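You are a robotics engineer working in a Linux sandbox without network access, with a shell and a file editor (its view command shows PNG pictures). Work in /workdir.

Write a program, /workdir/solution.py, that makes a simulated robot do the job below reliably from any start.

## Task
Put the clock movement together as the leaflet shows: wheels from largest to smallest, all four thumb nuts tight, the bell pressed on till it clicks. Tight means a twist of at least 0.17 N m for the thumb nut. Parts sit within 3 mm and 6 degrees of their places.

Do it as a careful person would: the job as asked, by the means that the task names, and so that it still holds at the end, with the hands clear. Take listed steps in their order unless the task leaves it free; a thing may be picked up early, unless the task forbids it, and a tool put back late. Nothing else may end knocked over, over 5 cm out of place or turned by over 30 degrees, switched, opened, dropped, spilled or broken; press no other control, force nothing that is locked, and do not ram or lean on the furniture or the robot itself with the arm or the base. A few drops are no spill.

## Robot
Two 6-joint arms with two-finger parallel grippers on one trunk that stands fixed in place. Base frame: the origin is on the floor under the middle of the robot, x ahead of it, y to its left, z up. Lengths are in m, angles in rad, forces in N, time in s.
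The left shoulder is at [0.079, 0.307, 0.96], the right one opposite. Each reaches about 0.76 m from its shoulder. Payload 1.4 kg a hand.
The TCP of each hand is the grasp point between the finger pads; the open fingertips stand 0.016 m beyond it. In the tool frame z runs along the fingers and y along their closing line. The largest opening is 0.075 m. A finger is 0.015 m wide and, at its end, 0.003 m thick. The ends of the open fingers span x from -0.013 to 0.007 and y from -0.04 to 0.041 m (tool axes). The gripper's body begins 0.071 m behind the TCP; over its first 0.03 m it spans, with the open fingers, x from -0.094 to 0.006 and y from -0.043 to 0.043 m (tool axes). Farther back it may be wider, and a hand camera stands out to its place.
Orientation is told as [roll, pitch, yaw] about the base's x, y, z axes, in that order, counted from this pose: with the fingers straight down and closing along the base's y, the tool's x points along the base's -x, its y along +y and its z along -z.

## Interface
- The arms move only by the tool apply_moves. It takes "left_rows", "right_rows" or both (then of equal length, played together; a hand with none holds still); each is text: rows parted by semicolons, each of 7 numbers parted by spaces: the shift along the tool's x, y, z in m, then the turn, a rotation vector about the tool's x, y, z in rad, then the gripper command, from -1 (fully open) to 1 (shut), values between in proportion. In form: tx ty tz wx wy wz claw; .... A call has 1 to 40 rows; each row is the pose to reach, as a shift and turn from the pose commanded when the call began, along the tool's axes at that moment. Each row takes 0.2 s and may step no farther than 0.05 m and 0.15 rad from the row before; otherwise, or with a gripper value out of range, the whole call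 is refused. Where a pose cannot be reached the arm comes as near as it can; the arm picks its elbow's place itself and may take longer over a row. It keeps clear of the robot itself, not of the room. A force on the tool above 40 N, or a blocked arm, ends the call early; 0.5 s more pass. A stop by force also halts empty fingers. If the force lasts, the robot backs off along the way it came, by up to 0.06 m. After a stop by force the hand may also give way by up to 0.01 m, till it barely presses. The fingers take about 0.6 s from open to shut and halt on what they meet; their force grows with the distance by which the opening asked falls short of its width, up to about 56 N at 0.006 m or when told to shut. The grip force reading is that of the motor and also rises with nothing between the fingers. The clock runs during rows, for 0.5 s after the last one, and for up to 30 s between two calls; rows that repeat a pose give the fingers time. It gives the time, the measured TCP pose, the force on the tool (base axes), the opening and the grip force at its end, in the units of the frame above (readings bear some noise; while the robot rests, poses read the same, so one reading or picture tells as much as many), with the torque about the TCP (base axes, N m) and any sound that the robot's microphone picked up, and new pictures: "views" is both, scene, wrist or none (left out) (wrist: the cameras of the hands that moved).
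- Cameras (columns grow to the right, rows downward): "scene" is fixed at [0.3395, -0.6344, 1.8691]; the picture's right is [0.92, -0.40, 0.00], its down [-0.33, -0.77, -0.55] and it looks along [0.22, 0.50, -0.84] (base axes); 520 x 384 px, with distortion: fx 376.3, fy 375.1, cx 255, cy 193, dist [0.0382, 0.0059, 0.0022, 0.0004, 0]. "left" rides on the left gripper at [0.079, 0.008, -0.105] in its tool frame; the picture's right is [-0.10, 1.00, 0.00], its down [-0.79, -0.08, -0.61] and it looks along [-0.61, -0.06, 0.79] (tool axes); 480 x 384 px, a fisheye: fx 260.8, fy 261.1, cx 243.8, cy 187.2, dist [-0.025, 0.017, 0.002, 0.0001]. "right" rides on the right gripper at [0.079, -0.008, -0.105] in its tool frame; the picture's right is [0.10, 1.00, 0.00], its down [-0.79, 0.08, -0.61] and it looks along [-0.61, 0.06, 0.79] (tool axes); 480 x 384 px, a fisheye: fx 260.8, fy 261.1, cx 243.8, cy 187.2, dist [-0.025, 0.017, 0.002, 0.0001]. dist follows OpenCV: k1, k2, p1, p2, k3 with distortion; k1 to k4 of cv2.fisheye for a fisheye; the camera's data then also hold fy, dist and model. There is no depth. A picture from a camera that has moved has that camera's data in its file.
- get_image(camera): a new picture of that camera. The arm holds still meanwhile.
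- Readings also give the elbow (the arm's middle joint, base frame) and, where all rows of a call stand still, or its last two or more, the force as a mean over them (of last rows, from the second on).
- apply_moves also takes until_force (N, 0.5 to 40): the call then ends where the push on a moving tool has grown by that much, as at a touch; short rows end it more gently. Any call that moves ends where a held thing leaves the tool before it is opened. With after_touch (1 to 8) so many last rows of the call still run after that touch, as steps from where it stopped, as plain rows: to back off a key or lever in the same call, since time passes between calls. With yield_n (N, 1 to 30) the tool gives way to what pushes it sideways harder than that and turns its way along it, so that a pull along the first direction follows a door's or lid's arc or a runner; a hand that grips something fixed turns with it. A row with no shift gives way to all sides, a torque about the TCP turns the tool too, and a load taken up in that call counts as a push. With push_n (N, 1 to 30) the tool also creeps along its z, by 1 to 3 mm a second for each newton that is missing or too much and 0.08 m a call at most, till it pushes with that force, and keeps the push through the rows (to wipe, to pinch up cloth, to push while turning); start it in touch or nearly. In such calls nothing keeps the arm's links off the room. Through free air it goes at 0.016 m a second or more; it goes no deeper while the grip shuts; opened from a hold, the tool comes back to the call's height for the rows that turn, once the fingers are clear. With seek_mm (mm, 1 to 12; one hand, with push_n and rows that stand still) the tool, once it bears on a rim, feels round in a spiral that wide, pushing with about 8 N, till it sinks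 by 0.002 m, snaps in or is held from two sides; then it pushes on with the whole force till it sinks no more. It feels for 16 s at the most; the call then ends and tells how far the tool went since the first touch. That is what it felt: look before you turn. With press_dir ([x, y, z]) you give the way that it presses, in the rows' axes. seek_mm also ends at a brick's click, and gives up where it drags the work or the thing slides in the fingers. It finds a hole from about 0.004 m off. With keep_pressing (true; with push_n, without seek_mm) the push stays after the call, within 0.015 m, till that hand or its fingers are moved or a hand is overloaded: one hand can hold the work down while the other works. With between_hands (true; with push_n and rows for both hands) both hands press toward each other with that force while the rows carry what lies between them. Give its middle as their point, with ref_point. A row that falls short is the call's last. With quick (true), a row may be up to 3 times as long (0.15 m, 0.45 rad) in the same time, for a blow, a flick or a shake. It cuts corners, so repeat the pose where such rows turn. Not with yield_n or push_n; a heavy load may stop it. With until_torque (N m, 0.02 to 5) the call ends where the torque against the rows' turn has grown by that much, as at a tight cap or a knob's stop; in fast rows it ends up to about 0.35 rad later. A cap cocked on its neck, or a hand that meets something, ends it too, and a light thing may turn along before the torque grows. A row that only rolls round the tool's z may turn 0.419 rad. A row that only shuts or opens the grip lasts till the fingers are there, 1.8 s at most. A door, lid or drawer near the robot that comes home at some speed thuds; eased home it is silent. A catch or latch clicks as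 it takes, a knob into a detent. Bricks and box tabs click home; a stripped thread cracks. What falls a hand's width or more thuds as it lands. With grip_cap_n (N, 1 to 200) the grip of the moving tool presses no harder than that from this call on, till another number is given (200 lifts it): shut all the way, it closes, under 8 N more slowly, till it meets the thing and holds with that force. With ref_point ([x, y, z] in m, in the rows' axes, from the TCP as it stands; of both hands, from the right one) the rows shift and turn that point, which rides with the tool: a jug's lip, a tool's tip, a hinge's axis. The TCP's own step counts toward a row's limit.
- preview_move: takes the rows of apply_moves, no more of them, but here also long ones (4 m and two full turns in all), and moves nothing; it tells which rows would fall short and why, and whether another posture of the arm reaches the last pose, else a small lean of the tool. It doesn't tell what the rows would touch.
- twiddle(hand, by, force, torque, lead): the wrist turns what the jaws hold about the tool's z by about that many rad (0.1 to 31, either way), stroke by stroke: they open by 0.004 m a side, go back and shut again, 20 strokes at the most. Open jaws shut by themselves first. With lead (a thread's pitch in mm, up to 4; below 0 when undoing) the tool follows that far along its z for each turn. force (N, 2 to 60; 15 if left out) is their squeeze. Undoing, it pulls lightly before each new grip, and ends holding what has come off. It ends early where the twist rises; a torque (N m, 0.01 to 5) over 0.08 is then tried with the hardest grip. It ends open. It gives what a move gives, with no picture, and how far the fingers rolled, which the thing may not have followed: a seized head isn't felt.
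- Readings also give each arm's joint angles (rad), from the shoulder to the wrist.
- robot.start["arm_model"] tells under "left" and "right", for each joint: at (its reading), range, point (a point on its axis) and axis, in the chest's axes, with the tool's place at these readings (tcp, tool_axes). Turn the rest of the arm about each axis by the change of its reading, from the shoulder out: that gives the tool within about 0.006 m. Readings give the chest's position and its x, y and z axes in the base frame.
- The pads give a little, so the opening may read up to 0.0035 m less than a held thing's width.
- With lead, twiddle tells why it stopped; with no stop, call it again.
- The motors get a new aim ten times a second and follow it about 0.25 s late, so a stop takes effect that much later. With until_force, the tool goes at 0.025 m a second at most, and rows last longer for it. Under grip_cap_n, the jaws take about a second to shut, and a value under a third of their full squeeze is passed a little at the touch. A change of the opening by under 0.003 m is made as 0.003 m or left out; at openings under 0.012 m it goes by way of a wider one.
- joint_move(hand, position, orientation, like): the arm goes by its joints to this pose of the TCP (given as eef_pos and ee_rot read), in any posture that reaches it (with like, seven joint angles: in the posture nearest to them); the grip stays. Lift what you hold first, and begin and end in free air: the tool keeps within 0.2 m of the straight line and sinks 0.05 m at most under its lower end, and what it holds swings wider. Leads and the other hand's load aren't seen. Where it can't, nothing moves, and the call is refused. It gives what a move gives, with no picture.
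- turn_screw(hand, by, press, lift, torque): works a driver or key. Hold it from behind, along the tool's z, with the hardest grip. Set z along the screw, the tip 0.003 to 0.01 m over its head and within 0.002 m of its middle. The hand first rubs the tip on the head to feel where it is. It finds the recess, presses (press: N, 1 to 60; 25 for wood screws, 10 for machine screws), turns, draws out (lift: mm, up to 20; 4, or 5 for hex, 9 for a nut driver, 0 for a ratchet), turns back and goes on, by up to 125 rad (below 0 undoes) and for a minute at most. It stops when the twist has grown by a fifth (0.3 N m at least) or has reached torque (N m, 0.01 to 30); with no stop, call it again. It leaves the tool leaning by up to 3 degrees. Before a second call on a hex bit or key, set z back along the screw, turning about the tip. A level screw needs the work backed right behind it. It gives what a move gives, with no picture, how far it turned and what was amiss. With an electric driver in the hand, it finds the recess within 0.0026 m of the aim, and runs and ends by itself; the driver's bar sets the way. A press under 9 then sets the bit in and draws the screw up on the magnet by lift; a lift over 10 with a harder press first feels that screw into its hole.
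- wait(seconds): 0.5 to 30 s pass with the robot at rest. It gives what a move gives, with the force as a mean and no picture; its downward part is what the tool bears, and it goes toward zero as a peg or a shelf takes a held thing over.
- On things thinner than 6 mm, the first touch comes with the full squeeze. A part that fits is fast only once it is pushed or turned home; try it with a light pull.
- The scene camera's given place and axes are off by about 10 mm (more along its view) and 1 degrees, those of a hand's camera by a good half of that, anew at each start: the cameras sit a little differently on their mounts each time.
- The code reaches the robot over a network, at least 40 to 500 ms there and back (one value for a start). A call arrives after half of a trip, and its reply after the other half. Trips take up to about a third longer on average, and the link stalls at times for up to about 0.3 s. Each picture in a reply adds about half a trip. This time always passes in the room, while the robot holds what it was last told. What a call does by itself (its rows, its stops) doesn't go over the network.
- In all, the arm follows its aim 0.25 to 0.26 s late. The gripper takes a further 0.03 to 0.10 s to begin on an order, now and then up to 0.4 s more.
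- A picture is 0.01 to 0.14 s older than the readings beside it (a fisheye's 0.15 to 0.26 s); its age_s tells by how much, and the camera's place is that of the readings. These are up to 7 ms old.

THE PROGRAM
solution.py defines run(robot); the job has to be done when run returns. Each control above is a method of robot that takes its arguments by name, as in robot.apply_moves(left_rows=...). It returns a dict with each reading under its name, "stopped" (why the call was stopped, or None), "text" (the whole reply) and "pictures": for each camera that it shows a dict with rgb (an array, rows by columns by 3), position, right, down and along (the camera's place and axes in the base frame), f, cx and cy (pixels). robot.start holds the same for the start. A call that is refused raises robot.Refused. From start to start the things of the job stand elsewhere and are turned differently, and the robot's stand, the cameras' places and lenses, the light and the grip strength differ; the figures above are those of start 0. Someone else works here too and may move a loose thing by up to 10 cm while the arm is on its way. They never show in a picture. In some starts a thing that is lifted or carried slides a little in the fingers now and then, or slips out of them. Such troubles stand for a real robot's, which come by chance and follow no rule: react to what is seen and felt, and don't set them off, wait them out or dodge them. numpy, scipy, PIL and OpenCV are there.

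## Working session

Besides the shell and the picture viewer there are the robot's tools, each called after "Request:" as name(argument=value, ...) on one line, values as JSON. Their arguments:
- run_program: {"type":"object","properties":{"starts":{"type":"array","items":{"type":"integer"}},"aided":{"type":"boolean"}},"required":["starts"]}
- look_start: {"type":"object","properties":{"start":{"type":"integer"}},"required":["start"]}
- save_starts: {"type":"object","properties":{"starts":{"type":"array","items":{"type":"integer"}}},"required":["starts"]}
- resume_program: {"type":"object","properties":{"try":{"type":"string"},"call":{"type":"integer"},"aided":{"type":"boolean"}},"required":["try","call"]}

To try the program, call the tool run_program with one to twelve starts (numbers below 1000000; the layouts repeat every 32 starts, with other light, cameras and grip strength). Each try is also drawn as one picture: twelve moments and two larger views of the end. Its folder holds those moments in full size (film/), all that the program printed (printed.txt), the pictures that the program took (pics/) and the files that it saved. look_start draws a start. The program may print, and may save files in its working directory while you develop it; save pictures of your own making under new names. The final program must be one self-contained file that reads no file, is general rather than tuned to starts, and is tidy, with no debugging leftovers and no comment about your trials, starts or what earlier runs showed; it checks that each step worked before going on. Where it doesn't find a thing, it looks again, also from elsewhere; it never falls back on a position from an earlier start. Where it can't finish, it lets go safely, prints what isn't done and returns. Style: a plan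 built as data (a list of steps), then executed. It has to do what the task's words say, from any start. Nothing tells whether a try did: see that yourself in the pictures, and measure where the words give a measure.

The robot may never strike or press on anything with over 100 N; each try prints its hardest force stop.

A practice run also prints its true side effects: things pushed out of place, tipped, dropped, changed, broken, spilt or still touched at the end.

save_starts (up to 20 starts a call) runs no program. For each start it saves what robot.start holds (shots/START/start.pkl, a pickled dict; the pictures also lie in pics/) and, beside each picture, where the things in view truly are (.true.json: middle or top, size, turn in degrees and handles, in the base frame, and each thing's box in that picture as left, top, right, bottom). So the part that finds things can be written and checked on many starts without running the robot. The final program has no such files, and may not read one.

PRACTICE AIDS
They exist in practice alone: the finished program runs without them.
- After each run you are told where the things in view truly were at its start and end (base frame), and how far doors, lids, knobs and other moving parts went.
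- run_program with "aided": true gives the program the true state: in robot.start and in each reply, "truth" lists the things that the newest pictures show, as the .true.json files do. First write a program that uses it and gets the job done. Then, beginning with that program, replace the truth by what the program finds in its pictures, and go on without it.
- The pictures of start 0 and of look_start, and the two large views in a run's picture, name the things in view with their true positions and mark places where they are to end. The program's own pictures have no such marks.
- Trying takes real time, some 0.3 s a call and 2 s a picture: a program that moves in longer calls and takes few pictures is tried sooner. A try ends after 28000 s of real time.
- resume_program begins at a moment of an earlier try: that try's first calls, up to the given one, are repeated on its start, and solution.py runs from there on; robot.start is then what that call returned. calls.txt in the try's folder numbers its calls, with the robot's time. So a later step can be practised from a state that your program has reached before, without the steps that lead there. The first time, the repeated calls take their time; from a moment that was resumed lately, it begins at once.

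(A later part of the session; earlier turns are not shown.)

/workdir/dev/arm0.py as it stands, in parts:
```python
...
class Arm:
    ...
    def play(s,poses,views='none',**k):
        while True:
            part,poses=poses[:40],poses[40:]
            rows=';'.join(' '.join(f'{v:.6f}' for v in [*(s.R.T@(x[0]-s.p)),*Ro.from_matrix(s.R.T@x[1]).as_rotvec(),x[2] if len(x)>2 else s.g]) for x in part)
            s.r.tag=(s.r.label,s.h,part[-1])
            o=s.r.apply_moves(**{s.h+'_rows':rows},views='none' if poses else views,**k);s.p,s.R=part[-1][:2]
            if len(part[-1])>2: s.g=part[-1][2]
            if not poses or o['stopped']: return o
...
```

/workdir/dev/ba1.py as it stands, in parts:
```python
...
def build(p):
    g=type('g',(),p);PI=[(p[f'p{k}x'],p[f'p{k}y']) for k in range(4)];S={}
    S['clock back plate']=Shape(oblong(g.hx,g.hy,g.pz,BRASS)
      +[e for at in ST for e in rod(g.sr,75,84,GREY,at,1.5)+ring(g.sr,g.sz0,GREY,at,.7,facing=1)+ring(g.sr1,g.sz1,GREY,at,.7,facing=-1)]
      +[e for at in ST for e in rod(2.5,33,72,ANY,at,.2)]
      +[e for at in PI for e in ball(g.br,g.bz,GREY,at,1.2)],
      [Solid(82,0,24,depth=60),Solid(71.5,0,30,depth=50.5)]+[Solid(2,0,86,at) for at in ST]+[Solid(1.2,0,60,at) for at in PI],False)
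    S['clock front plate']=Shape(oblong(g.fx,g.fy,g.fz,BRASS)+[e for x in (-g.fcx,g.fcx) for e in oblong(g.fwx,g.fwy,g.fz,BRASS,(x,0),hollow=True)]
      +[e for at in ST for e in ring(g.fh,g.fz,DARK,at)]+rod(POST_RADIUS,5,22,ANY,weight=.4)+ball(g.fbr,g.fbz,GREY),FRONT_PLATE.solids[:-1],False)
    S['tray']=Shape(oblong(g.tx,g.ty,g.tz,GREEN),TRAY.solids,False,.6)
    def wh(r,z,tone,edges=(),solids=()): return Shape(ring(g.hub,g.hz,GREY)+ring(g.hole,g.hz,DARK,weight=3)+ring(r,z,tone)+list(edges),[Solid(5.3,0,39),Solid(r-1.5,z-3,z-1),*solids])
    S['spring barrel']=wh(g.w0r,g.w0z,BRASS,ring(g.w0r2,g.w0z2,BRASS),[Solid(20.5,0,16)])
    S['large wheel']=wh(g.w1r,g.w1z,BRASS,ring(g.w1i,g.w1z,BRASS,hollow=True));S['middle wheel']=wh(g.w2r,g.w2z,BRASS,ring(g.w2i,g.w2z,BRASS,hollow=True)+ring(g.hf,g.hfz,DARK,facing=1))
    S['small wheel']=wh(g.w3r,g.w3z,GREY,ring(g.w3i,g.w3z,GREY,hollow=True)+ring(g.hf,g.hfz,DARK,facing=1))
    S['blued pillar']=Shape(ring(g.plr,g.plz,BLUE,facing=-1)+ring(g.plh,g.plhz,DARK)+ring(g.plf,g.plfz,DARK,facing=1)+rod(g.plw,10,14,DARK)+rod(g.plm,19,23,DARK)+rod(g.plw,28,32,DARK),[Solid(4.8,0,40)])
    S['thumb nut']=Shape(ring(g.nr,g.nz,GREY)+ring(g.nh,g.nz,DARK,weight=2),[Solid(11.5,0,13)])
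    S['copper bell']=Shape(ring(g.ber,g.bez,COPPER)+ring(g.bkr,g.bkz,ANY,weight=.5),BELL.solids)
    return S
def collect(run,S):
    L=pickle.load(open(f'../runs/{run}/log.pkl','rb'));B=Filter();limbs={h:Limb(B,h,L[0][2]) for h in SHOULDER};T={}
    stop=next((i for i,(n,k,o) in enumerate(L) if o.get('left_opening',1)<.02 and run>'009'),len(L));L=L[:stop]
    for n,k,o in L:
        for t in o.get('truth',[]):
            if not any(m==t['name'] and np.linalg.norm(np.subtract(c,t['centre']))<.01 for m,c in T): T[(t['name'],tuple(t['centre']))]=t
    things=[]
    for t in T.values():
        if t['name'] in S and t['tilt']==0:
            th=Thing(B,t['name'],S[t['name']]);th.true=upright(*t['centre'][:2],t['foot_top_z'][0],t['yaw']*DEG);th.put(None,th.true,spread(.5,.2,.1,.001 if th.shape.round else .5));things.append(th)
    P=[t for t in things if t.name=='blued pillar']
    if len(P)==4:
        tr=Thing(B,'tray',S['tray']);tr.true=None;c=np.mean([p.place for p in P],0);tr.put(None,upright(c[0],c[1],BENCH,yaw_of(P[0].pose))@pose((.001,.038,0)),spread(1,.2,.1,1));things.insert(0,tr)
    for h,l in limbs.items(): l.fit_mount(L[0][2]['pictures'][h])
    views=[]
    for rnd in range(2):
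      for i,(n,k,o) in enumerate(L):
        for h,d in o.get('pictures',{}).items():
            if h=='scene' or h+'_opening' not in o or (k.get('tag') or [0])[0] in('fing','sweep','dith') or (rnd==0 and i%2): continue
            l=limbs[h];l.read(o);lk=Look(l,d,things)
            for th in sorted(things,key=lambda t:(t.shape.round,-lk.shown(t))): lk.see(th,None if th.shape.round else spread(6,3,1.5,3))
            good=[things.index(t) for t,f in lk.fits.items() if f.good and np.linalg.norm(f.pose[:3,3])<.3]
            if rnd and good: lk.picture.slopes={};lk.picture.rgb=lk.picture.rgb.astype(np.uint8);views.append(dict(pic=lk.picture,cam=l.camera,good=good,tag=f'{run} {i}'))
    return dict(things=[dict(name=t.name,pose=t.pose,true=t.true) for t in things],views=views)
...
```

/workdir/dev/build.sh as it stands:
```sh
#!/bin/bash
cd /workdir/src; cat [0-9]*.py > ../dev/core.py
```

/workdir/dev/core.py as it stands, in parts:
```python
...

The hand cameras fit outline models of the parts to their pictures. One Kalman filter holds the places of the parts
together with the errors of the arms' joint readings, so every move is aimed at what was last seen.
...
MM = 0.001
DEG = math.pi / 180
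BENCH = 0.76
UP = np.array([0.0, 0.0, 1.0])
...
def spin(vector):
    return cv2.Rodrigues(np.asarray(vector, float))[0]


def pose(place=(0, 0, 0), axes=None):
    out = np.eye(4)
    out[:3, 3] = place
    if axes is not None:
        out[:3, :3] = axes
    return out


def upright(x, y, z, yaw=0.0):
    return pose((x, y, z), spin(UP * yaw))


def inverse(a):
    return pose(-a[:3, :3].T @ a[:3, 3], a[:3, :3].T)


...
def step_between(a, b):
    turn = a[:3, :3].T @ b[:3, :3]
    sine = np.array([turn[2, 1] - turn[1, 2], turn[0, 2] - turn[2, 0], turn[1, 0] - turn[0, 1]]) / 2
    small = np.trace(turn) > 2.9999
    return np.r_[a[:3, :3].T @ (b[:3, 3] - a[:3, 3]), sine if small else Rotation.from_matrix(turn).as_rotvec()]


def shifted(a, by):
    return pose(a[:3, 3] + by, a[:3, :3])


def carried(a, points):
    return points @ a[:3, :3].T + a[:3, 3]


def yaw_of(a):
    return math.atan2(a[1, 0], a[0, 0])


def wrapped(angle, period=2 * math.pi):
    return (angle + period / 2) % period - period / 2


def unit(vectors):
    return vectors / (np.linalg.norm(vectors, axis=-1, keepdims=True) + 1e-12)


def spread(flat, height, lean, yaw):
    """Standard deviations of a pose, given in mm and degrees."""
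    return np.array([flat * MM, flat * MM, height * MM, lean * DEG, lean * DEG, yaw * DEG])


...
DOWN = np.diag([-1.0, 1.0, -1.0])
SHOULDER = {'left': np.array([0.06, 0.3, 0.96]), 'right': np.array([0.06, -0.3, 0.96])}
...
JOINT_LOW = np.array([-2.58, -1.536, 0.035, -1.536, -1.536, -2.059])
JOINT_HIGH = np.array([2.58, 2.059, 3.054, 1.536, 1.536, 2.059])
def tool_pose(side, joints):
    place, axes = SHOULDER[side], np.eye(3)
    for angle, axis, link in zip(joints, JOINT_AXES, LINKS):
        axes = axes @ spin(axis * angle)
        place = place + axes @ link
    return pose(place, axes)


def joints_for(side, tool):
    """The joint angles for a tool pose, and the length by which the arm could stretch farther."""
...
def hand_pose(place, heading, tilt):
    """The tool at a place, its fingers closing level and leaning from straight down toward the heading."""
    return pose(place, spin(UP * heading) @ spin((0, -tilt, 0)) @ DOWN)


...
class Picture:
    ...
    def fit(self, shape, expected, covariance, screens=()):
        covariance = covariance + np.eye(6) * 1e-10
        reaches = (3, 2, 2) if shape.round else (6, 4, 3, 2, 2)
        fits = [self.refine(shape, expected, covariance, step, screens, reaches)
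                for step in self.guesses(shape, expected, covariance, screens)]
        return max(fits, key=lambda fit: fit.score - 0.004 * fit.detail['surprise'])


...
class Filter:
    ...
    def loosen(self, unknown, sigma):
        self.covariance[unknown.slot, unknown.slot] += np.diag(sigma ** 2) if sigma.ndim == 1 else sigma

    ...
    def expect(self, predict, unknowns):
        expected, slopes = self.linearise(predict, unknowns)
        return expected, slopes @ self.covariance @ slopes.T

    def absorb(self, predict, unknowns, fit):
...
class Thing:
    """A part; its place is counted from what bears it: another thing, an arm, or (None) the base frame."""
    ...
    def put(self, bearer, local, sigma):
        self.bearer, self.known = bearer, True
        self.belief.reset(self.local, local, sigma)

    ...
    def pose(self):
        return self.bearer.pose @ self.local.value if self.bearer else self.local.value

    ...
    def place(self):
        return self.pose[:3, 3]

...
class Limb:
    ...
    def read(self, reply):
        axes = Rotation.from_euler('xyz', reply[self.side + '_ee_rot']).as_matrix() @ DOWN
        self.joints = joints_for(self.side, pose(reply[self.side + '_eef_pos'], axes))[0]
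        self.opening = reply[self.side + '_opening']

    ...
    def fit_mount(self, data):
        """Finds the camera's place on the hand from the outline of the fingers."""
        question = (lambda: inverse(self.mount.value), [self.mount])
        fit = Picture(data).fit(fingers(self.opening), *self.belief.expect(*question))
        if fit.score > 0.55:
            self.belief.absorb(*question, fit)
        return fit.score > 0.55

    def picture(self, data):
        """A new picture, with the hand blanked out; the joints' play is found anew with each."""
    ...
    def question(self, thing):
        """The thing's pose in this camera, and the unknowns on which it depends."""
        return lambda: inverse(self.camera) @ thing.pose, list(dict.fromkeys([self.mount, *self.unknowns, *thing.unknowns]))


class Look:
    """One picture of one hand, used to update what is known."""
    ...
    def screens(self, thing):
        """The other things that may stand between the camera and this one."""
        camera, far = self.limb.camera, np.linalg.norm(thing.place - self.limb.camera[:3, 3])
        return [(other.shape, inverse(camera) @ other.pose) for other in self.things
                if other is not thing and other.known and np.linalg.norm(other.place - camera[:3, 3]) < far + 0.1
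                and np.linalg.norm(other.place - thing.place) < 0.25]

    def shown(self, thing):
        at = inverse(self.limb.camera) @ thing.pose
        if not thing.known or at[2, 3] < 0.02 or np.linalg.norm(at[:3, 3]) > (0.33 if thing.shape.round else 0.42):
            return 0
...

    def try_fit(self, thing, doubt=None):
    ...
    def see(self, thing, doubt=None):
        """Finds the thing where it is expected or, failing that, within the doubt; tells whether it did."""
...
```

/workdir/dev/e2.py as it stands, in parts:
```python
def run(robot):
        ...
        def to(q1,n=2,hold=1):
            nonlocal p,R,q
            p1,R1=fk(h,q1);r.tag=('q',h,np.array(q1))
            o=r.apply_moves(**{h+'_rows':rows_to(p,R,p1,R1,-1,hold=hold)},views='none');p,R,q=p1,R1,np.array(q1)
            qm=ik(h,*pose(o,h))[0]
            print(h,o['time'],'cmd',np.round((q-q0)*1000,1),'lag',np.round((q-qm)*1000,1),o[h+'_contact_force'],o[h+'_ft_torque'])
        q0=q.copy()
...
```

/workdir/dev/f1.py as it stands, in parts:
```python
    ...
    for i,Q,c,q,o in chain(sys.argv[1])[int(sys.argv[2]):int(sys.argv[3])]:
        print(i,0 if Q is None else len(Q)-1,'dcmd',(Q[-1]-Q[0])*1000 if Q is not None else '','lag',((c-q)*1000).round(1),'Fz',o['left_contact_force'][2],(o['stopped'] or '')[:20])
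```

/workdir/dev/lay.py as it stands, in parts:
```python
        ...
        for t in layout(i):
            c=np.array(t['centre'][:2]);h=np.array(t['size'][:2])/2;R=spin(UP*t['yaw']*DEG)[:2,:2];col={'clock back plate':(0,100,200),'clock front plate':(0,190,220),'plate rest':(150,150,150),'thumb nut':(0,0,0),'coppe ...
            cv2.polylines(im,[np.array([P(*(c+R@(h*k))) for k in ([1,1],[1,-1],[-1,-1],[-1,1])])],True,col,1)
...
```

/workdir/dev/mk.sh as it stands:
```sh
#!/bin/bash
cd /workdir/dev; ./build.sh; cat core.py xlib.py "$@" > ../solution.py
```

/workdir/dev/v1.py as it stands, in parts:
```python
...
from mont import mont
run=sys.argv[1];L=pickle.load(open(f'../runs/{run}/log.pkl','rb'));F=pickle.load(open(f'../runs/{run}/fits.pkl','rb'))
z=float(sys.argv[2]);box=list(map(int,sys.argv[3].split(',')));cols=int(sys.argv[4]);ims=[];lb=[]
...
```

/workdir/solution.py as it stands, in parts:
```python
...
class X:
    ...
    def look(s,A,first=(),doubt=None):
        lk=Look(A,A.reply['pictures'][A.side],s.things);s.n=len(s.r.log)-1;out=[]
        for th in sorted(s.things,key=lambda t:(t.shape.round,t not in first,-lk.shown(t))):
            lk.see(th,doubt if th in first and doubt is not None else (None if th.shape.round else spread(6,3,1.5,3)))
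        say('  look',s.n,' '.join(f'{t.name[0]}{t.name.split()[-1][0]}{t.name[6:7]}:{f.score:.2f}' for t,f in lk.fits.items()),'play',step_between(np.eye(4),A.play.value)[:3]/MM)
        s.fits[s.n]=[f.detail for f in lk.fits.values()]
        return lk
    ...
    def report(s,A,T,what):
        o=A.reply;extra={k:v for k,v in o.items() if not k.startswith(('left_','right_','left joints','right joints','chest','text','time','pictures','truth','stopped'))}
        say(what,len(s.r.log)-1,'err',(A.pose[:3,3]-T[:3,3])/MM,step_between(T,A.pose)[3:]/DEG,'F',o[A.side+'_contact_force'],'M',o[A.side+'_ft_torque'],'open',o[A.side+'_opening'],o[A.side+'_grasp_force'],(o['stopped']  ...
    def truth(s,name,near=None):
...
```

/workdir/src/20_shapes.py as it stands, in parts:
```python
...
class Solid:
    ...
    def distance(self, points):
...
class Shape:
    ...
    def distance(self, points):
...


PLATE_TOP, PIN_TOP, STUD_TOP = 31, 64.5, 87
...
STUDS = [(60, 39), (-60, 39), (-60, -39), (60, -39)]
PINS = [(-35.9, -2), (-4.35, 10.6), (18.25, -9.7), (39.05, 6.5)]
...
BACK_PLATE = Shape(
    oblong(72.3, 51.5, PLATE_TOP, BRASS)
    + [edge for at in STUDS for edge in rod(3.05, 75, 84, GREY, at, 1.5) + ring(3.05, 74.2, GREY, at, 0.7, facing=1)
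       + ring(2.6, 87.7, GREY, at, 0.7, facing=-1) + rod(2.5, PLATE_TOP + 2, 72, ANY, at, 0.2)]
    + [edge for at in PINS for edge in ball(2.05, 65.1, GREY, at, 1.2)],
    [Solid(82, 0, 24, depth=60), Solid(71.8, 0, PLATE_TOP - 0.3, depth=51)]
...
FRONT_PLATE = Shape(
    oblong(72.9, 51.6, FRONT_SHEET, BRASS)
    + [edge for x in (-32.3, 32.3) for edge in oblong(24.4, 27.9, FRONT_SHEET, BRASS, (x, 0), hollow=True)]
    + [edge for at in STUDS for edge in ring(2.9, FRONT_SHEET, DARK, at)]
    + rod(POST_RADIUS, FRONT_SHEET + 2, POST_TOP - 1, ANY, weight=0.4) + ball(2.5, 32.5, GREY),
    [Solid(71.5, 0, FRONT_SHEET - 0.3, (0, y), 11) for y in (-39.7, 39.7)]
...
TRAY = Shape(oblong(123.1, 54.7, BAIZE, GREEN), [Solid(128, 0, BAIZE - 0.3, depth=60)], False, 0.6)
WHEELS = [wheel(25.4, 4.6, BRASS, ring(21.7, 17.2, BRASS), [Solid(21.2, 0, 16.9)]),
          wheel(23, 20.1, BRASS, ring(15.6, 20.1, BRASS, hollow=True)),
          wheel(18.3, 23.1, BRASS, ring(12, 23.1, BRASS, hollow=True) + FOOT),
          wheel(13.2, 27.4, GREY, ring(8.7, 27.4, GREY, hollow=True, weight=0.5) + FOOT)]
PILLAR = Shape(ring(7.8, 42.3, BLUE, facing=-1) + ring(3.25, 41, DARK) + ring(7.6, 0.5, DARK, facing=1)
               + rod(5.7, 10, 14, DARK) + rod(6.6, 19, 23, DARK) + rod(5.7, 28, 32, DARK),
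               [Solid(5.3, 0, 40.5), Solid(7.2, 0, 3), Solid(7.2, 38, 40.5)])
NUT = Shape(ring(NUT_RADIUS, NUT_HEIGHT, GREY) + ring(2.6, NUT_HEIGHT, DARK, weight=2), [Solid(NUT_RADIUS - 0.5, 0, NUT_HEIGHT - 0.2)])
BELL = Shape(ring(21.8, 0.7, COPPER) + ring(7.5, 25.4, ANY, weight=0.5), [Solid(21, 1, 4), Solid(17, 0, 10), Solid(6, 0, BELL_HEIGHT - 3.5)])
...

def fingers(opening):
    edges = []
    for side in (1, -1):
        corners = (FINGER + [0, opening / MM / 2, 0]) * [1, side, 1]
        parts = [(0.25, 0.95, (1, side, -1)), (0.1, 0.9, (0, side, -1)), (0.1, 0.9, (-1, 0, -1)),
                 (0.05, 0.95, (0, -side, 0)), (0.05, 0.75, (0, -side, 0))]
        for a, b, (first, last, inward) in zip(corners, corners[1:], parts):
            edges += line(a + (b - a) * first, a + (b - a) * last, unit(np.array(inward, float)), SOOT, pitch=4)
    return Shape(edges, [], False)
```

```bash
cd /workdir/src; python3 - <<'E'
s=open('20_shapes.py').read()
s=s.replace('''def fingers(opening):''','''def hand_points(opening):
    """Points on the fingers, on the gripper's body and round the camera, in the tool frame."""
    finger = []
    for z in (16, 12, 8, 4, 0, -5, -10, -16, -23, -31, -40, -50, -60):
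        rear, thick = np.interp(z, (-60, 12.4, 16), (-71, -9.1, 3)), np.interp(z, (-60, -50, -12, 16), (24, 23.4, 7.5, 2.9))
        for part in np.linspace(0, 1, 3 + int((6 - rear) / 5)):
            finger += [(6 + (rear - 6) * part, y, z) for y in (0, thick + (3 - thick) * part)]
    finger = np.array(finger) + [0, opening / MM / 2, 0]
    body = [(x, y, z) for x in np.linspace(-94, 6, 8) for y in np.linspace(-43, 43, 7) for z in (-71, -100)]
    camera = [(79 + x, y, -105 + z) for x in (-22, 0, 22) for y in (-30, -10, 10, 30) for z in (-22, 0, 16)]
    return np.vstack([finger, finger * [1, -1, 1], body, camera]) * MM


def fingers(opening):''')
open('20_shapes.py','w').write(s)
E
cat > 50_arm.py <<'E'
# ---------------------------------------------------------------- moving an arm

PINCH = np.array([-1.5, 0, 11.5]) * MM


def pinching(place, heading, tilt):
    """The tool pose that has the spot between the fingertips at this place."""
    return hand_pose(place, heading, tilt) @ pose(-PINCH)


def between(a, b, part):
    turn = Rotation.from_matrix(b[:3, :3] @ a[:3, :3].T).as_rotvec()
    return pose(a[:3, 3] + (b[:3, 3] - a[:3, 3]) * part, spin(turn * part) @ a[:3, :3])


def straight(a, b, stride=0.02):
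    step = step_between(a, b)
    count = max(1, math.ceil(np.linalg.norm(step[:3]) / stride), math.ceil(np.linalg.norm(step[3:]) / 0.13))
    return [between(a, b, (k + 1) / count) for k in range(count)]


class Arm(Limb):
    """Moves are lists of joint angles as the robot reads them; tool poses are true ones."""
    TREMOR = np.array([11, 25, -25, 20, 20, 20]) / 1000
    WRIST_TREMOR = np.array([0, 0, 0, 17, 19, 17]) / 1000

    def __init__(self, robot, belief, side):
        super().__init__(belief, side, robot.start)
        self.robot, self.claw, self.reply = robot, -1.0, robot.start
        self.aim, self.sag, self.sag_gain = self.joints, np.zeros(6), 1.0

    @property
    def force(self):
        return np.array(self.reply[self.side + '_contact_force'])

    def heading_to(self, place):
        return math.atan2(place[1] - SHOULDER[self.side][1], place[0] - SHOULDER[self.side][0])

    def pose_at(self, joints):
        return tool_pose(self.side, joints + self.offsets.value) @ self.play.value

    def joints_at(self, tool):
        return joints_for(self.side, tool @ inverse(self.play.value))[0] - self.offsets.value

    def aim_at(self, tool):
        return self.joints_at(tool) + self.sag

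    def room(self, tool):
        """By how much the pose is within reach, in rad of the joint that is nearest to its end."""
        joints, spare = joints_for(self.side, tool)
        joints = joints - self.offsets.value
        return min((joints - JOINT_LOW).min(), (JOINT_HIGH - joints).min(), joints[2] - 0.45, spare * 40)

    def set_opening(self, opening):
        self.claw = float(np.clip(1 - opening / 0.0375, -1, 1))

    def send(self, aims, look=False, **options):
        """Plays the aims in as many calls as it takes; tells whether they ran to their end."""
        while aims:
            part, aims, start = aims[:40], aims[40:], tool_pose(self.side, self.aim)
            steps = [step_between(start, tool_pose(self.side, aim)) for aim in part]
            rows = ';'.join(' '.join(f'{value:.6f}' for value in (*step, self.claw)) for step in steps)
            views = 'wrist' if look and not aims else 'none'
            self.reply = self.robot.apply_moves(**{self.side + '_rows': rows}, views=views, **options)
            self.read(self.reply)
            self.aim = part[-1]
            if self.reply['stopped']:
                self.aim, self.sag_gain = self.joints, 1.0
                return False
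        return True

    def sweep(self, start, end, stride=0.035):
        count = 1
        while True:
            aims = [start + (end - start) * k / count for k in range(count + 1)]
            tools = [tool_pose(self.side, aim) for aim in aims]
            steps = np.array([step_between(a, b) for a, b in zip(tools, tools[1:])])
            excess = max(np.linalg.norm(steps[:, :3], axis=1).max() / stride, np.linalg.norm(steps[:, 3:], axis=1).max() / 0.12)
            if excess <= 1:
                return aims[1:]
            count = max(count + 1, int(count * excess))

    def through(self, tools, stride=0.035):
        """Aims that lead from the present one through these poses."""
        aims = [self.aim]
        for tool in tools:
            aims += self.sweep(aims[-1], self.aim_at(tool), stride)
        return aims[1:]

    def line(self, tool, stride=0.02):
        return self.through(straight(self.pose_at(self.aim - self.sag), tool, stride))

    def raised(self, tool, height):
        """The pose lifted to a height, and drawn toward the shoulder as far as the reach asks."""
        tool = shifted(tool, UP * max(0, height - tool[2, 3]))
        inward = unit((SHOULDER[self.side] - tool[:3, 3]) * [1, 1, 0])
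        for _ in range(40):
            if joints_for(self.side, tool)[1] > 0.006:
                break
            tool = shifted(tool, inward * 0.003)
        return tool

    def route(self, tool, height):
        """Aims that go up to a height, across, and down to the pose."""
        return self.through([self.raised(self.pose, height), self.raised(tool, height), tool])

    @staticmethod
    def tremor(aim, size, count=8):
        """A fading tremor frees the joints from their friction, so that they come to rest on their aim."""
        return [aim + size * (1 - k / count) * (-1) ** k for k in range(count + 1)]

    def settle(self, aims, look=True):
        done = self.send(aims + self.tremor(aims[-1], self.TREMOR), look)
        if done:
            self.sag = self.sag + self.sag_gain * (self.aim - self.joints - self.sag)
            self.sag_gain = max(0.35, self.sag_gain / 2)
        return done

    def trim(self, change, look=False):
        """Turns the wrist's joints by a little while friction holds the others."""
        aim = np.r_[self.aim[:3], (self.joints + self.sag + change)[3:]]
        return self.send(self.tremor(aim, self.WRIST_TREMOR, 6), look)

    def nod(self, angle, look=False):
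        """Lowers the tool by the shoulder alone: on that arc the other joints' friction cannot lead it astray."""
        aims = self.sweep(self.aim, self.aim + [0, angle, 0, 0, 0, 0], 0.003)
        return self.send(aims + aims[-1:] * 2, look)


E
cd ../dev; ./build.sh; cat > xlib.py <<'E'
import pickle,time
np.set_printoptions(precision=2,suppress=True,linewidth=200)
class Log:
    def __init__(s,robot):
        s.r=robot;s.start=robot.start;s.Refused=robot.Refused;s.log=[('start',{},robot.start)];s.label=None;s.T=robot.start.get('truth',[])
    def __getattr__(s,n):
        f=getattr(s.r,n)
        def g(**k):
            out=f(**k);s.log.append((n,dict(k,tag=(s.label,)),out))
            if out.get('truth'): s.T=out['truth']
            return out
        return g
    def save(s): pickle.dump(s.log,open('log.pkl','wb'))
SH={'clock back plate':BACK_PLATE,'clock front plate':FRONT_PLATE,'copper bell':BELL,'thumb nut':NUT,'blued pillar':PILLAR,'spring barrel':WHEELS[0],'large wheel':WHEELS[1],'middle wheel':WHEELS[2],'small wheel':WHEELS[3]}
LOGF=open('log.txt','w')
def say(*a): print(*a,file=LOGF,flush=True)
def slide(h,along=1.,across=.3,turn=1.5,side=.1,yaw=.01,ax=None):
    C=np.diag(spread(side,along,side,yaw)**2)
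    y=ax;x=np.cross(y,UP)
    for v in (np.r_[x*across*MM,0,0,0],np.r_[np.cross(y,-UP*h),y]*turn*DEG): C=C+np.outer(v,v)
    return C
class X:
    def __init__(s,robot):
        s.r=r=Log(robot);s.B=B=Filter()
        for h in SHOULDER:
            if h not in r.start.get('pictures',{}): r.start.setdefault('pictures',{})[h]=r.get_image(camera=h)['pictures'][h]
        s.arms={h:Arm(r,B,h) for h in SHOULDER};s.L,s.R=s.arms['left'],s.arms['right'];s.things=[];s.n=0;s.fits={}
        for A in (s.L,s.R):
            say('mount',A.fit_mount(r.start['pictures'][A.side]));A.held=None;s.home(A,True)
        TT=[t for t in r.get_image(camera='scene')['truth']+r.start.get('truth',[]) if t['name'] in SH]
        for t in TT:
            if not any(th.name==t['name'] and np.linalg.norm(th.place[:2]-t['centre'][:2])<.01 for th in s.things):
                th=Thing(B,t['name'],SH[t['name']]);th.put(None,upright(*t['centre'][:2],t['foot_top_z'][0],t['yaw']*DEG),spread(2,.3,.1,.001 if th.shape.round else 1));s.things.append(th)
        P=[p for p in s.get('blued pillar') if p.place[2]<.775];s.plate=s.get('clock back plate')[0]
        if len(P)==4:
            s.tray=tr=Thing(B,'tray',TRAY);c=np.mean([p.place for p in P],0);tr.put(None,upright(c[0],c[1],BENCH,yaw_of(P[0].pose))@pose((.001,.0376,0)),spread(2,.2,.1,1));s.things.append(tr)
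    def get(s,n): return [t for t in s.things if t.name==n]
    def home(s,A,jm=False):
        sg=1 if A.side=='left' else -1;T=hand_pose((.25,.45*sg,.98),.6*sg,.1)
        if jm:
            A.read(s.r.joint_move(hand=A.side,position=list(T[:3,3]),orientation=list(Rotation.from_matrix(T[:3,:3]@DOWN).as_euler('xyz'))));A.aim=joints_for(A.side,T)[0]
        else: A.send(A.route(T,.95))
    def clearance(s,tool,opening,skip=()):
        P=carried(tool,hand_points(opening));d=P[:,2].min()-BENCH+.003
        for t in s.things:
            if t not in skip and not isinstance(t.bearer,Arm) and np.linalg.norm(t.place-tool[:3,3])<.3: d=min(d,t.shape.distance(carried(inverse(t.pose),P)).min())
        return d
    def best(s,A,p,ups,tilt,opening,skip,hds=None):
        out=[]
        for hd in (A.heading_to(p)+np.arange(-90,91,15)*DEG if hds is None else hds):
            rm=min(A.room(pinching(p+UP*u,hd,tilt)) for u in ups)
            if rm>.07:
                c=s.clearance(pinching(p,hd,tilt),opening,skip);out.append((min(c/MM,7)-abs(wrapped(hd-A.heading_to(p)))*1.5,hd,c))
        return max(out) if out else None
    def choose(s,A,th,h,goal,top,width):
        C=[]
        for t in np.arange(8,50,3)*DEG:
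            a=s.best(A,th.place+UP*h,(0,.04),t,width+.02,[th]);b=a and s.best(A,goal+UP*h,(0,top+.016),t,width+.009,[th])
            if b: C.append((a[0]+b[0]-t/DEG*.15,t,a[1],b[1],a[2],b[2]))
            if len(C)>3: break
        return max(C) if C else None
    def look(s,A,first=(),doubt=None,absorb=True):
        if A.side not in A.reply.get('pictures',{}): A.reply['pictures']=s.r.get_image(camera=A.side)['pictures']
        lk=Look(A,A.reply['pictures'][A.side],s.things);s.n=len(s.r.log)-1
        for th in sorted(s.things,key=lambda t:(t.shape.round,t not in first,-lk.shown(t))):
            if th is A.held:
                f=lk.fits[th]=lk.try_fit(th);C=slide(th.h,2,.5,3,.3,.01 if th.shape.round else 2,th.local.value[1,:3]);E,C0=s.B.expect(*A.question(th));g=lk.picture.fit(th.shape,E,C0+C,lk.screens(th));d=step_between(E,g.pose)
                say('  held %.2f %.2f'%(f.score,g.score),'foot',th.pose[:3,:3]@d[:3]/MM,'turn',d[3:]@th.local.value[1,:3]/DEG)
                if absorb=='all' or g.score>f.score+.1:
                    if absorb!='all': say('  MOVED IN HAND')
                    s.B.loosen(th.local,C if absorb!='all' else C/4);s.B.absorb(*A.question(th),g)
            else: lk.see(th,doubt if th in first and doubt is not None else (None if th.shape.round else spread(6,3,1.5,3)))
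        say('  look',s.n,' '.join(f'{t.name[0]}{t.name.split()[-1][0]}{t.name[6:7]}:{f.score:.2f}' for t,f in lk.fits.items()),'play',step_between(np.eye(4),A.play.value)[:3]/MM)
        s.fits[s.n]=[f.detail for f in lk.fits.values()]
        return lk
    def settle(s,A,T,height=None,look=True):
        A.settle(A.route(T,height) if height else A.line(T),look);s.report(A,T,'settle')
    def report(s,A,T,what):
        o=A.reply;extra={k:v for k,v in o.items() if not k.startswith(('left_','right_','left joints','right joints','chest','text','time','pictures','truth','stopped'))}
        say(what,len(s.r.log)-1,'err',(A.pose[:3,3]-T[:3,3])/MM,'lag',((A.aim-A.joints)*1000).round(),'F',o[A.side+'_contact_force'],'M',o[A.side+'_ft_torque'],'open',o[A.side+'_opening'],o[A.side+'_grasp_force'],(o['stopped'] or '')[:90],extra or '')
    def truth(s,name,near=None):
        L=[t for t in s.r.T if t['name']==name]
        if near is not None: L.sort(key=lambda t:np.linalg.norm(np.array(t['centre'])-near))
        return [(t['centre'],t['yaw'],t['tilt'],t['foot_top_z']) for t in L[:1]]
    def tilt(s,A,pts,dyaw=0,lo=5):
        for t in np.arange(lo,55)*DEG:
            if all(A.room(pinching(p,A.heading_to(p)+dyaw,t))>.06 for p in pts): return t
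    def calibrate(s,A,things):
        for th in things:
            for dy,z in ((0,.17),(-.6,.13),(.6,.13)):
                p=th.place*[1,1,0]+UP*(z+BENCH+(.04 if th is s.plate else 0));t=s.tilt(A,[p],dy,10)
                if t is None or t>.7: continue
                h=A.heading_to(p)+dy;p=p-np.array([math.cos(h),math.sin(h),0])*(z*math.tan(t+.2)-.05);t=s.tilt(A,[p],dy,10)
                s.settle(A,pinching(p,h,t),.93);s.look(A,[th])
        say('offsets',A.offsets.value/DEG)
    def pick(s,A,th,h,width,tilt,hd,cap=200):
        G=lambda up:pinching(th.place+UP*(h+up),hd,tilt);A.set_opening(width+.02)
        s.settle(A,G(.035),.93);s.look(A,[th],spread(4,.3,.1,.01))
        s.settle(A,G(.007));s.look(A,[th],spread(2,.3,.1,.01))
        for i in range(3):
            s.settle(A,G(0));s.look(A,[th]);e=(A.pose[:3,3]-G(0)[:3,3])/MM
            if np.hypot(*e[:2])<1.6 and abs(e[2])<2: break
        A.claw=1;A.send([A.aim]*6,True,grip_cap_n=cap);s.report(A,G(0),'grip')
        was=th.pose;loc=inverse(A.pose)@th.pose;say('in hand',carried(loc,UP*h)/MM,loc[:3,2])
        ax=unit(loc[:3,2]*[1,0,1]);x=unit(loc[:3,0]-ax*(loc[:3,0]@ax));Rm=np.c_[x,np.cross(ax,x),ax];p=carried(loc,UP*h)*[1,0,1]
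        th.put(A,pose(p-ax*h,Rm),spread(.5,.5,.7,.01 if th.shape.round else 1));th.h=h;A.held=th;s.look(A,[th],absorb='all')
        A.sag_gain=1;A.send(A.line(shifted(A.pose,UP*.05),.008),True);s.report(A,A.pose,'lift')
        if A.opening<.003:
            A.held=None;th.put(None,was,spread(3,.3,.1,.01 if th.shape.round else 5));say('SLIPPED',s.truth(th.name,th.place));return s.pick(A,th,h,width,tilt,hd,cap)
        s.look(A,[th],absorb='all');say('in hand',carried(th.local.value,UP*h)/MM,th.local.value[:3,2],'est',carried(th.pose,UP*th.shape.points[:,2].max()/2)/MM,s.truth(th.name,th.place))
    def holding(s,A,th,place,hd,yaw=None):
        loc=th.local.value;ax=loc[:3,2];T=hand_pose((0,0,0),hd,math.atan2(-ax[0],-ax[2]));v=T[:3,:3]@ax;T=pose(axes=spin(np.cross(v,UP)))@T
        if yaw is not None: T=upright(0,0,0,wrapped(yaw-yaw_of(T@loc),math.pi))@T
        return shifted(T,place-(T@loc)[:3,3])
    def landing(s,A,th,q,z):
        q=q.copy()
        for _ in range(3):
            P=A.pose_at(q)@th.local.value;r=np.linalg.norm(P[:2,3]-SHOULDER[A.side][:2])-.02;q[1]+=(P[2,3]-z)/r
        return A.pose_at(q)@th.local.value,q[1]
    def miss(s,A,th,q,goal):
        P=s.landing(A,th,q,goal[2,3])[0];return np.r_[P[:2,3]-goal[:2,3],0 if th.shape.round else wrapped(yaw_of(P)-yaw_of(goal),math.pi)*.07]
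    def thread(s,A,th,seat,top,hd,offsets=((0,0),(0,0),(1.8,0),(-1.8,0),(0,1.5),(0,-1.5),(3.5,0),(-3.5,0)),catch=.003):
        Rh=spin(UP*hd);yaw=lambda:None if th.shape.round else yaw_of(seat())
        for n,off in enumerate(offsets):
            goal=lambda:shifted(seat(),UP*top+Rh@[off[0]*MM,off[1]*MM,0])
            def hover():
                q=A.joints_at(s.holding(A,th,goal()[:3,3],hd,yaw()));q[1]=s.landing(A,th,q,goal()[2,3]+.010)[1];return A.pose_at(q)
            if n==0: s.settle(A,shifted(hover(),UP*.008),.95);s.look(A,[th])
            for i in range(4):
                s.settle(A,hover());s.look(A,[th]);e=s.miss(A,th,A.joints,goal());say('  miss',e/MM,'height',(th.place-goal()[:3,3])[2]/MM)
                if np.linalg.norm(e)<.003 and th.place[2]-goal()[2,3]>.004: break
            for k in range(2):
                if np.linalg.norm(e)<.0006: break
                for i in range(4):
                    J=np.array([(s.miss(A,th,A.joints+d,goal())-e)/1e-3 for d in np.eye(6)[3:]*1e-3]).T
                    d=-np.linalg.solve(J.T@J+np.diag([1e-5,1e-5,1e-2 if th.shape.round else 1e-5]),J.T@e);A.trim(np.r_[0,0,0,d]);e=s.miss(A,th,A.joints,goal());say('  trim',d*1000,'->',e/MM)
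                    if np.linalg.norm(e)<.0005: break
                s.look(A,[th]);e=s.miss(A,th,A.joints,goal());say('  seen',e/MM)
            f0=A.force[2];q0=A.joints.copy();a0=A.aim.copy();need=s.landing(A,th,A.joints,goal()[2,3]-.001)[1]-A.joints[1];A.nod(need+.008);still=0
            for i in range(10):
                dz=(th.place-goal()[:3,3])/MM;say('  nod',Rh.T@dz,'dq',((A.joints-q0)*1000).round(),'lag2 %.0f'%((A.aim-A.joints-A.sag)[1]*1000),'dF %.1f'%(A.force[2]-f0))
                if dz[2]<-catch/MM-2 or still>=3 or A.force[2]-f0>6: break
                A.nod(.006);still=still+1 if (th.place-goal()[:3,3])[2]/MM>dz[2]-.7 else 0
            s.look(A,[th]);dz=Rh.T@(th.place-shifted(seat(),UP*top)[:3,3])/MM;ok=dz[2]<-catch/MM
            say('TRY',th.name[:6],n,off,'aimed',Rh.T[:2,:2]@e[:2]/MM,'end',dz,'IN' if ok else 'OUT','dF %.1f'%(A.force[2]-f0),[t[2:] for t in s.truth(th.name,th.place)])
            if ok: break
            A.send(A.sweep(A.aim,a0-[0,.015,0,0,0,0]))
        else: return False
        A.send(A.line(s.holding(A,th,seat()[:3,3]-UP*.007,hd,yaw()),.004)+[],False)
        for i in range(4):
            s.report(A,s.holding(A,th,seat()[:3,3],hd,yaw()),'lower')
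            if A.force[2]-f0>4: break
            A.send(A.line(shifted(A.pose_at(A.aim-A.sag),-UP*.004),.004)*2)
        s.look(A,[th]);say('DOWN',th.name[:6],Rh.T@(th.place-seat()[:3,3])/MM,s.truth(th.name,th.place))
        return True
    def let_go(s,A,th,bearer,local,width,up=.055):
        A.set_opening(width+.009);A.send([A.aim]*3);A.held=None;A.sag_gain=1;A.sag=A.sag*0
        th.put(bearer,local,spread(.5,1,.5,.01 if th.shape.round else .5));s.B.loosen(s.plate.local,spread(.5,0,0,.3));s.report(A,A.pose,'open')
        A.send(A.line(A.raised(A.pose,A.pose[2,3]+up),.008),True);s.look(A,[th]);say('SEAT',th.name[:6],step_between(local,th.local.value)[:3]/MM,s.truth(th.name,th.place),s.truth('clock back plate'))
    def mount(s,A,th,h,width,at,top):
        local=pose(np.array(at)*MM);seat=lambda:s.plate.pose@local;c=s.choose(A,th,h,seat()[:3,3],top,width);say('=====',th.name,c and np.array(c)/[1,DEG,DEG,DEG,MM,MM])
        if c is None: return False
        s.pick(A,th,h,width,c[1],c[2])
        if not s.thread(A,th,seat,top,c[3]): return False
        s.let_go(A,th,s.plate,local,width);return True
    def save(s): s.r.save();pickle.dump(s.fits,open('fits.pkl','wb'))
E
cat > x3.py <<'E'
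def run(robot):
    x=X(robot);A=x.L
    try:
        x.calibrate(A,[x.plate,x.tray])
        for name,h,at in zip(['spring barrel','large wheel','middle wheel','small wheel'],[.0255,.028,.031,.035],PINS):
            if not x.mount(A,x.get(name)[0],h,.0142,(*at,PLATE_TOP),.0335): return
        for th,at in zip(x.get('blued pillar'),STUDS):
            if not x.mount(A,th,.031,.016,(*at,PLATE_TOP),.056): return
        x.home(A)
    finally: x.save()
E
./mk.sh x3.py
```

```text
(no output)
```

Request:
run_program(starts=[12,24,23,8], aided=true)

```text
start 12: the program ran to its end; ended at 665 s after 284 calls; force stops 0; side effects: none; picture: runs/011_start12/film.png
truly, at the start (base frame, m): clock back plate middle [0.405, 0.088, 0.803], turned 90.0 degrees; spring barrel middle [0.433, 0.352, 0.788], turned -111.0 degrees; large wheel middle [0.46, 0.424, 0.788], turned -111.0 degrees; middle wheel middle [0.407, 0.283, 0.788], turned -111.0 degrees; small wheel middle [0.385, 0.224, 0.788], turned -111.0 degrees; blued pillar middle [0.39, 0.429, 0.789], turned -111.0 degrees; blued pillar middle [0.37, 0.376, 0.789], turned -111.0 degrees; blued pillar middle [0.35, 0.324, 0.789], turned -111.0 degrees; blued pillar middle [0.33, 0.272, 0.789], turned -111.0 degrees; clock front plate middle [0.473, -0.144, 0.776], turned -180.0 degrees; thumb nut middle [0.425, -0.231, 0.767], turned -41.0 degrees; thumb nut middle [0.514, 0.009, 0.767], turned -70.0 degrees; thumb nut middle [0.31, -0.31, 0.767], turned 2.0 degrees; thumb nut middle [0.416, -0.393, 0.767], turned 69.0 degrees; copper bell middle [0.343, -0.226, 0.774], turned -101.0 degrees; plate rest middle [0.338, -0.105, 0.765], turned -90.0 degrees
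truly, at the end (base frame, m): clock back plate middle [0.405, 0.088, 0.803], turned 90.0 degrees; spring barrel middle [0.407, 0.053, 0.811], turned -149.0 degrees; large wheel middle [0.395, 0.084, 0.811], turned -174.0 degrees; middle wheel middle [0.415, 0.107, 0.811], turned 132.0 degrees; small wheel middle [0.399, 0.128, 0.811], turned -140.0 degrees; blued pillar middle [0.366, 0.148, 0.812], turned -159.0 degrees; blued pillar middle [0.366, 0.028, 0.812], turned -166.0 degrees; blued pillar middle [0.446, 0.029, 0.812], turned -150.0 degrees; blued pillar middle [0.445, 0.149, 0.812], turned -132.0 degrees; clock front plate middle [0.473, -0.144, 0.776], turned -180.0 degrees; thumb nut middle [0.425, -0.231, 0.767], turned -41.0 degrees; thumb nut middle [0.514, 0.009, 0.767], turned -70.0 degrees; thumb nut middle [0.31, -0.31, 0.767], turned 2.0 degrees; thumb nut middle [0.416, -0.393, 0.767], turned 69.0 degrees; copper bell middle [0.343, -0.226, 0.774], turned -101.0 degrees; green baize board middle [0.393, 0.335, 0.772], turned -111.0 degrees
truly, parts that move: sewing drawer number eight slides from 0 (shut) to 133 (open) mm: 0 at the start, 0 to 0 on the way, 0 at the end; sewing drawer number seven slides from 0 (shut) to 133 (open) mm: 0 at the start, 0 to 0 on the way, 0 at the end; sewing drawer number two slides from 0 (shut) to 133 (open) mm: 0 at the start, 0 to 0 on the way, 0 at the end

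start 24: the program ran to its end; ended at 478 s after 198 calls; force stops 0; side effects: none; picture: runs/011_start24/film.png
truly, at the start (base frame, m): clock back plate middle [0.446, -0.015, 0.803], turned 134.0 degrees; spring barrel middle [0.394, 0.279, 0.788], turned -92.0 degrees; large wheel middle [0.396, 0.356, 0.788], turned -92.0 degrees; middle wheel middle [0.392, 0.206, 0.788], turned -92.0 degrees; small wheel middle [0.39, 0.143, 0.788], turned -92.0 degrees; blued pillar middle [0.328, 0.338, 0.789], turned -92.0 degrees; blued pillar middle [0.326, 0.282, 0.789], turned -92.0 degrees; blued pillar middle [0.324, 0.226, 0.789], turned -92.0 degrees; blued pillar middle [0.323, 0.17, 0.789], turned -92.0 degrees; clock front plate middle [0.388, -0.205, 0.786], turned -90.0 degrees; thumb nut middle [0.528, -0.449, 0.767], turned 40.0 degrees; thumb nut middle [0.516, -0.197, 0.767], turned 82.0 degrees; thumb nut middle [0.445, -0.492, 0.767], turned -10.0 degrees; thumb nut middle [0.382, -0.436, 0.767], turned 102.0 degrees; copper bell middle [0.414, -0.339, 0.774], turned 106.0 degrees; plate rest middle [0.388, -0.205, 0.765], turned -90.0 degrees
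truly, at the end (base frame, m): clock back plate middle [0.446, -0.015, 0.803], turned 134.0 degrees; spring barrel middle [0.473, -0.039, 0.811], turned -118.0 degrees; large wheel middle [0.442, -0.026, 0.811], turned -140.0 degrees; middle wheel middle [0.44, 0.004, 0.811], turned -153.0 degrees; small wheel middle [0.414, 0.008, 0.811], turned -75.0 degrees; blued pillar middle [0.376, -0.001, 0.812], turned -145.0 degrees; blued pillar middle [0.46, -0.086, 0.812], turned -132.0 degrees; blued pillar middle [0.517, -0.03, 0.812], turned -111.0 degrees; blued pillar middle [0.433, 0.055, 0.812], turned -100.0 degrees; clock front plate middle [0.388, -0.205, 0.786], turned -90.0 degrees; thumb nut middle [0.528, -0.449, 0.767], turned 40.0 degrees; thumb nut middle [0.516, -0.197, 0.767], turned 82.0 degrees; thumb nut middle [0.445, -0.492, 0.767], turned -10.0 degrees; thumb nut middle [0.382, -0.436, 0.767], turned 102.0 degrees; copper bell middle [0.414, -0.339, 0.774], turned 106.0 degrees; green baize board middle [0.361, 0.252, 0.772], turned -92.0 degrees
truly, parts that move: sewing drawer number seven slides from 0 (shut) to 133 (open) mm: 0 at the start, 0 to 0 on the way, 0 at the end; sewing drawer number eight slides from 0 (shut) to 133 (open) mm: 0 at the start, 0 to 0 on the way, 0 at the end; sewing drawer number three slides from 0 (shut) to 133 (open) mm: 0 at the start, 0 to 0 on the way, 0 at the end

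start 23: the program ran to its end; ended at 420 s after 202 calls; force stops 0; side effects: none; picture: runs/011_start23/film.png
truly, at the start (base frame, m): clock back plate middle [0.387, -0.006, 0.803], turned -98.0 degrees; spring barrel middle [0.445, 0.276, 0.788], turned -85.0 degrees; large wheel middle [0.438, 0.353, 0.788], turned -85.0 degrees; middle wheel middle [0.452, 0.204, 0.788], turned -85.0 degrees; small wheel middle [0.458, 0.141, 0.788], turned -85.0 degrees; blued pillar middle [0.373, 0.327, 0.789], turned -85.0 degrees; blued pillar middle [0.378, 0.271, 0.789], turned -85.0 degrees; blued pillar middle [0.383, 0.215, 0.789], turned -85.0 degrees; blued pillar middle [0.388, 0.16, 0.789], turned -85.0 degrees; clock front plate middle [0.517, -0.253, 0.776], turned 99.0 degrees; thumb nut middle [0.421, -0.408, 0.767], turned -22.0 degrees; thumb nut middle [0.334, -0.32, 0.767], turned 83.0 degrees; thumb nut middle [0.348, -0.421, 0.767], turned 102.0 degrees; thumb nut middle [0.513, -0.406, 0.767], turned -103.0 degrees; copper bell middle [0.55, -0.072, 0.774], turned 79.0 degrees; plate rest middle [0.388, -0.205, 0.765], turned -90.0 degrees
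truly, at the end (base frame, m): clock back plate middle [0.387, -0.006, 0.803], turned -98.0 degrees; spring barrel middle [0.39, 0.03, 0.811], turned -120.0 degrees; large wheel middle [0.398, -0.004, 0.811], turned -166.0 degrees; middle wheel middle [0.375, -0.023, 0.811], turned -42.0 degrees; small wheel middle [0.388, -0.046, 0.811], turned -115.0 degrees; blued pillar middle [0.419, -0.072, 0.812], turned -137.0 degrees; blued pillar middle [0.436, 0.047, 0.812], turned -113.0 degrees; blued pillar middle [0.356, 0.059, 0.812], turned -109.0 degrees; blued pillar middle [0.339, -0.06, 0.812], turned -117.0 degrees; clock front plate middle [0.517, -0.253, 0.776], turned 99.0 degrees; thumb nut middle [0.421, -0.408, 0.767], turned -22.0 degrees; thumb nut middle [0.334, -0.32, 0.767], turned 83.0 degrees; thumb nut middle [0.348, -0.421, 0.767], turned 102.0 degrees; thumb nut middle [0.513, -0.406, 0.767], turned -103.0 degrees; copper bell middle [0.55, -0.072, 0.774], turned 79.0 degrees; green baize board middle [0.415, 0.247, 0.772], turned -85.0 degrees

start 8: the program crashed; ended at 67 s after 22 calls; force stops 4, the hardest at 40 N; side effects: movement barrel is still touched; picture: runs/011_start8/film.png
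truly, at the start (base frame, m): clock back plate middle [0.467, 0.027, 0.803], turned -149.0 degrees; spring barrel middle [0.548, 0.297, 0.788], turned -90.0 degrees; large wheel middle [0.548, 0.374, 0.788], turned -90.0 degrees; middle wheel middle [0.548, 0.224, 0.788], turned -90.0 degrees; small wheel middle [0.547, 0.161, 0.788], turned -90.0 degrees; blued pillar middle [0.48, 0.355, 0.789], turned -90.0 degrees; blued pillar middle [0.48, 0.299, 0.789], turned -90.0 degrees; blued pillar middle [0.48, 0.243, 0.789], turned -90.0 degrees; blued pillar middle [0.479, 0.187, 0.789], turned -90.0 degrees; clock front plate middle [0.44, -0.163, 0.786], turned -94.0 degrees; thumb nut middle [0.634, -0.119, 0.767], turned -10.0 degrees; thumb nut middle [0.46, -0.307, 0.767], turned -138.0 degrees; thumb nut middle [0.55, -0.251, 0.767], turned 73.0 degrees; thumb nut middle [0.607, -0.227, 0.767], turned -15.0 degrees; copper bell middle [0.577, -0.394, 0.774], turned -70.0 degrees; plate rest middle [0.44, -0.163, 0.765], turned -94.0 degrees
truly, at the end (base frame, m): clock back plate middle [0.467, 0.027, 0.803], turned -149.0 degrees; spring barrel middle [0.508, 0.045, 0.843], turned -121.0 degrees; large wheel middle [0.548, 0.374, 0.788], turned -90.0 degrees; middle wheel middle [0.547, 0.224, 0.788], turned -90.0 degrees; small wheel middle [0.547, 0.161, 0.788], turned -90.0 degrees; blued pillar middle [0.48, 0.355, 0.789], turned -90.0 degrees; blued pillar middle [0.48, 0.299, 0.789], turned -90.0 degrees; blued pillar middle [0.479, 0.243, 0.789], turned -90.0 degrees; blued pillar middle [0.479, 0.187, 0.789], turned -90.0 degrees; clock front plate middle [0.44, -0.163, 0.786], turned -94.0 degrees; thumb nut middle [0.634, -0.119, 0.767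], turned -10.0 degrees; thumb nut middle [0.46, -0.307, 0.767], turned -138.0 degrees; thumb nut middle [0.55, -0.251, 0.767], turned 73.0 degrees; thumb nut middle [0.607, -0.227, 0.767], turned -15.0 degrees; copper bell middle [0.577, -0.394, 0.774], turned -70.0 degrees; plate rest middle [0.44, -0.163, 0.765], turned -94.0 degrees
Traceback (most recent call last):
  File "solution.py", line 952, in run
    if not x.mount(A,x.get(name)[0],h,.0142,(*at,PLATE_TOP),.0335): return
           ~~~~~~~^^^^^^^^^^^^^^^^^^^^^^^^^^^^^^^^^^^^^^^^^^^^^^^^
  File "solution.py", line 944, in mount
    if not s.thread(A,th,seat,top,c[3]): return False
           ~~~~~~~~^^^^^^^^^^^^^^^^^^^^
  File "solution.py", line 916, in thread
    d=-np.linalg.solve(J.T@J+np.diag([1e-5,1e-5,1e-2 if th.shape.round else 1e-5]),J.T@e);A.trim(np.r_[0,0,0,d]);e=s.miss(A,th,A.joints,goal());say('  trim',d*1000,'->',e/MM)
                                                                                          ~~~~~~^^^^^^^^^^^^^^^^
  File "solution.py", line 773, in trim
    return self.send(self.tremor(aim, self.WRIST_TREMOR, 6), look)
           ~~~~~~~~~^^^^^^^^^^^^^^^^^^^^^^^^^^^^^^^^^^^^^^^^^^^^^^
  File "solution.py", line 715, in send
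    self.reply = self.robot.apply_moves(**{self.side + '_rows': rows}, views=views, **options)
                 ~~~~~~~~~~~~~~~~~~~~~~^^^^^^^^^^^^^^^^^^^^^^^^^^^^^^^^^^^^^^^^^^^^^^^^^^^^^^^
  File "solution.py", line 789, in g
    out=f(**k);s.log.append((n,dict(k,tag=(s.label,)),out))
Refused: row 1 steps farther than a row can; nothing moved
```

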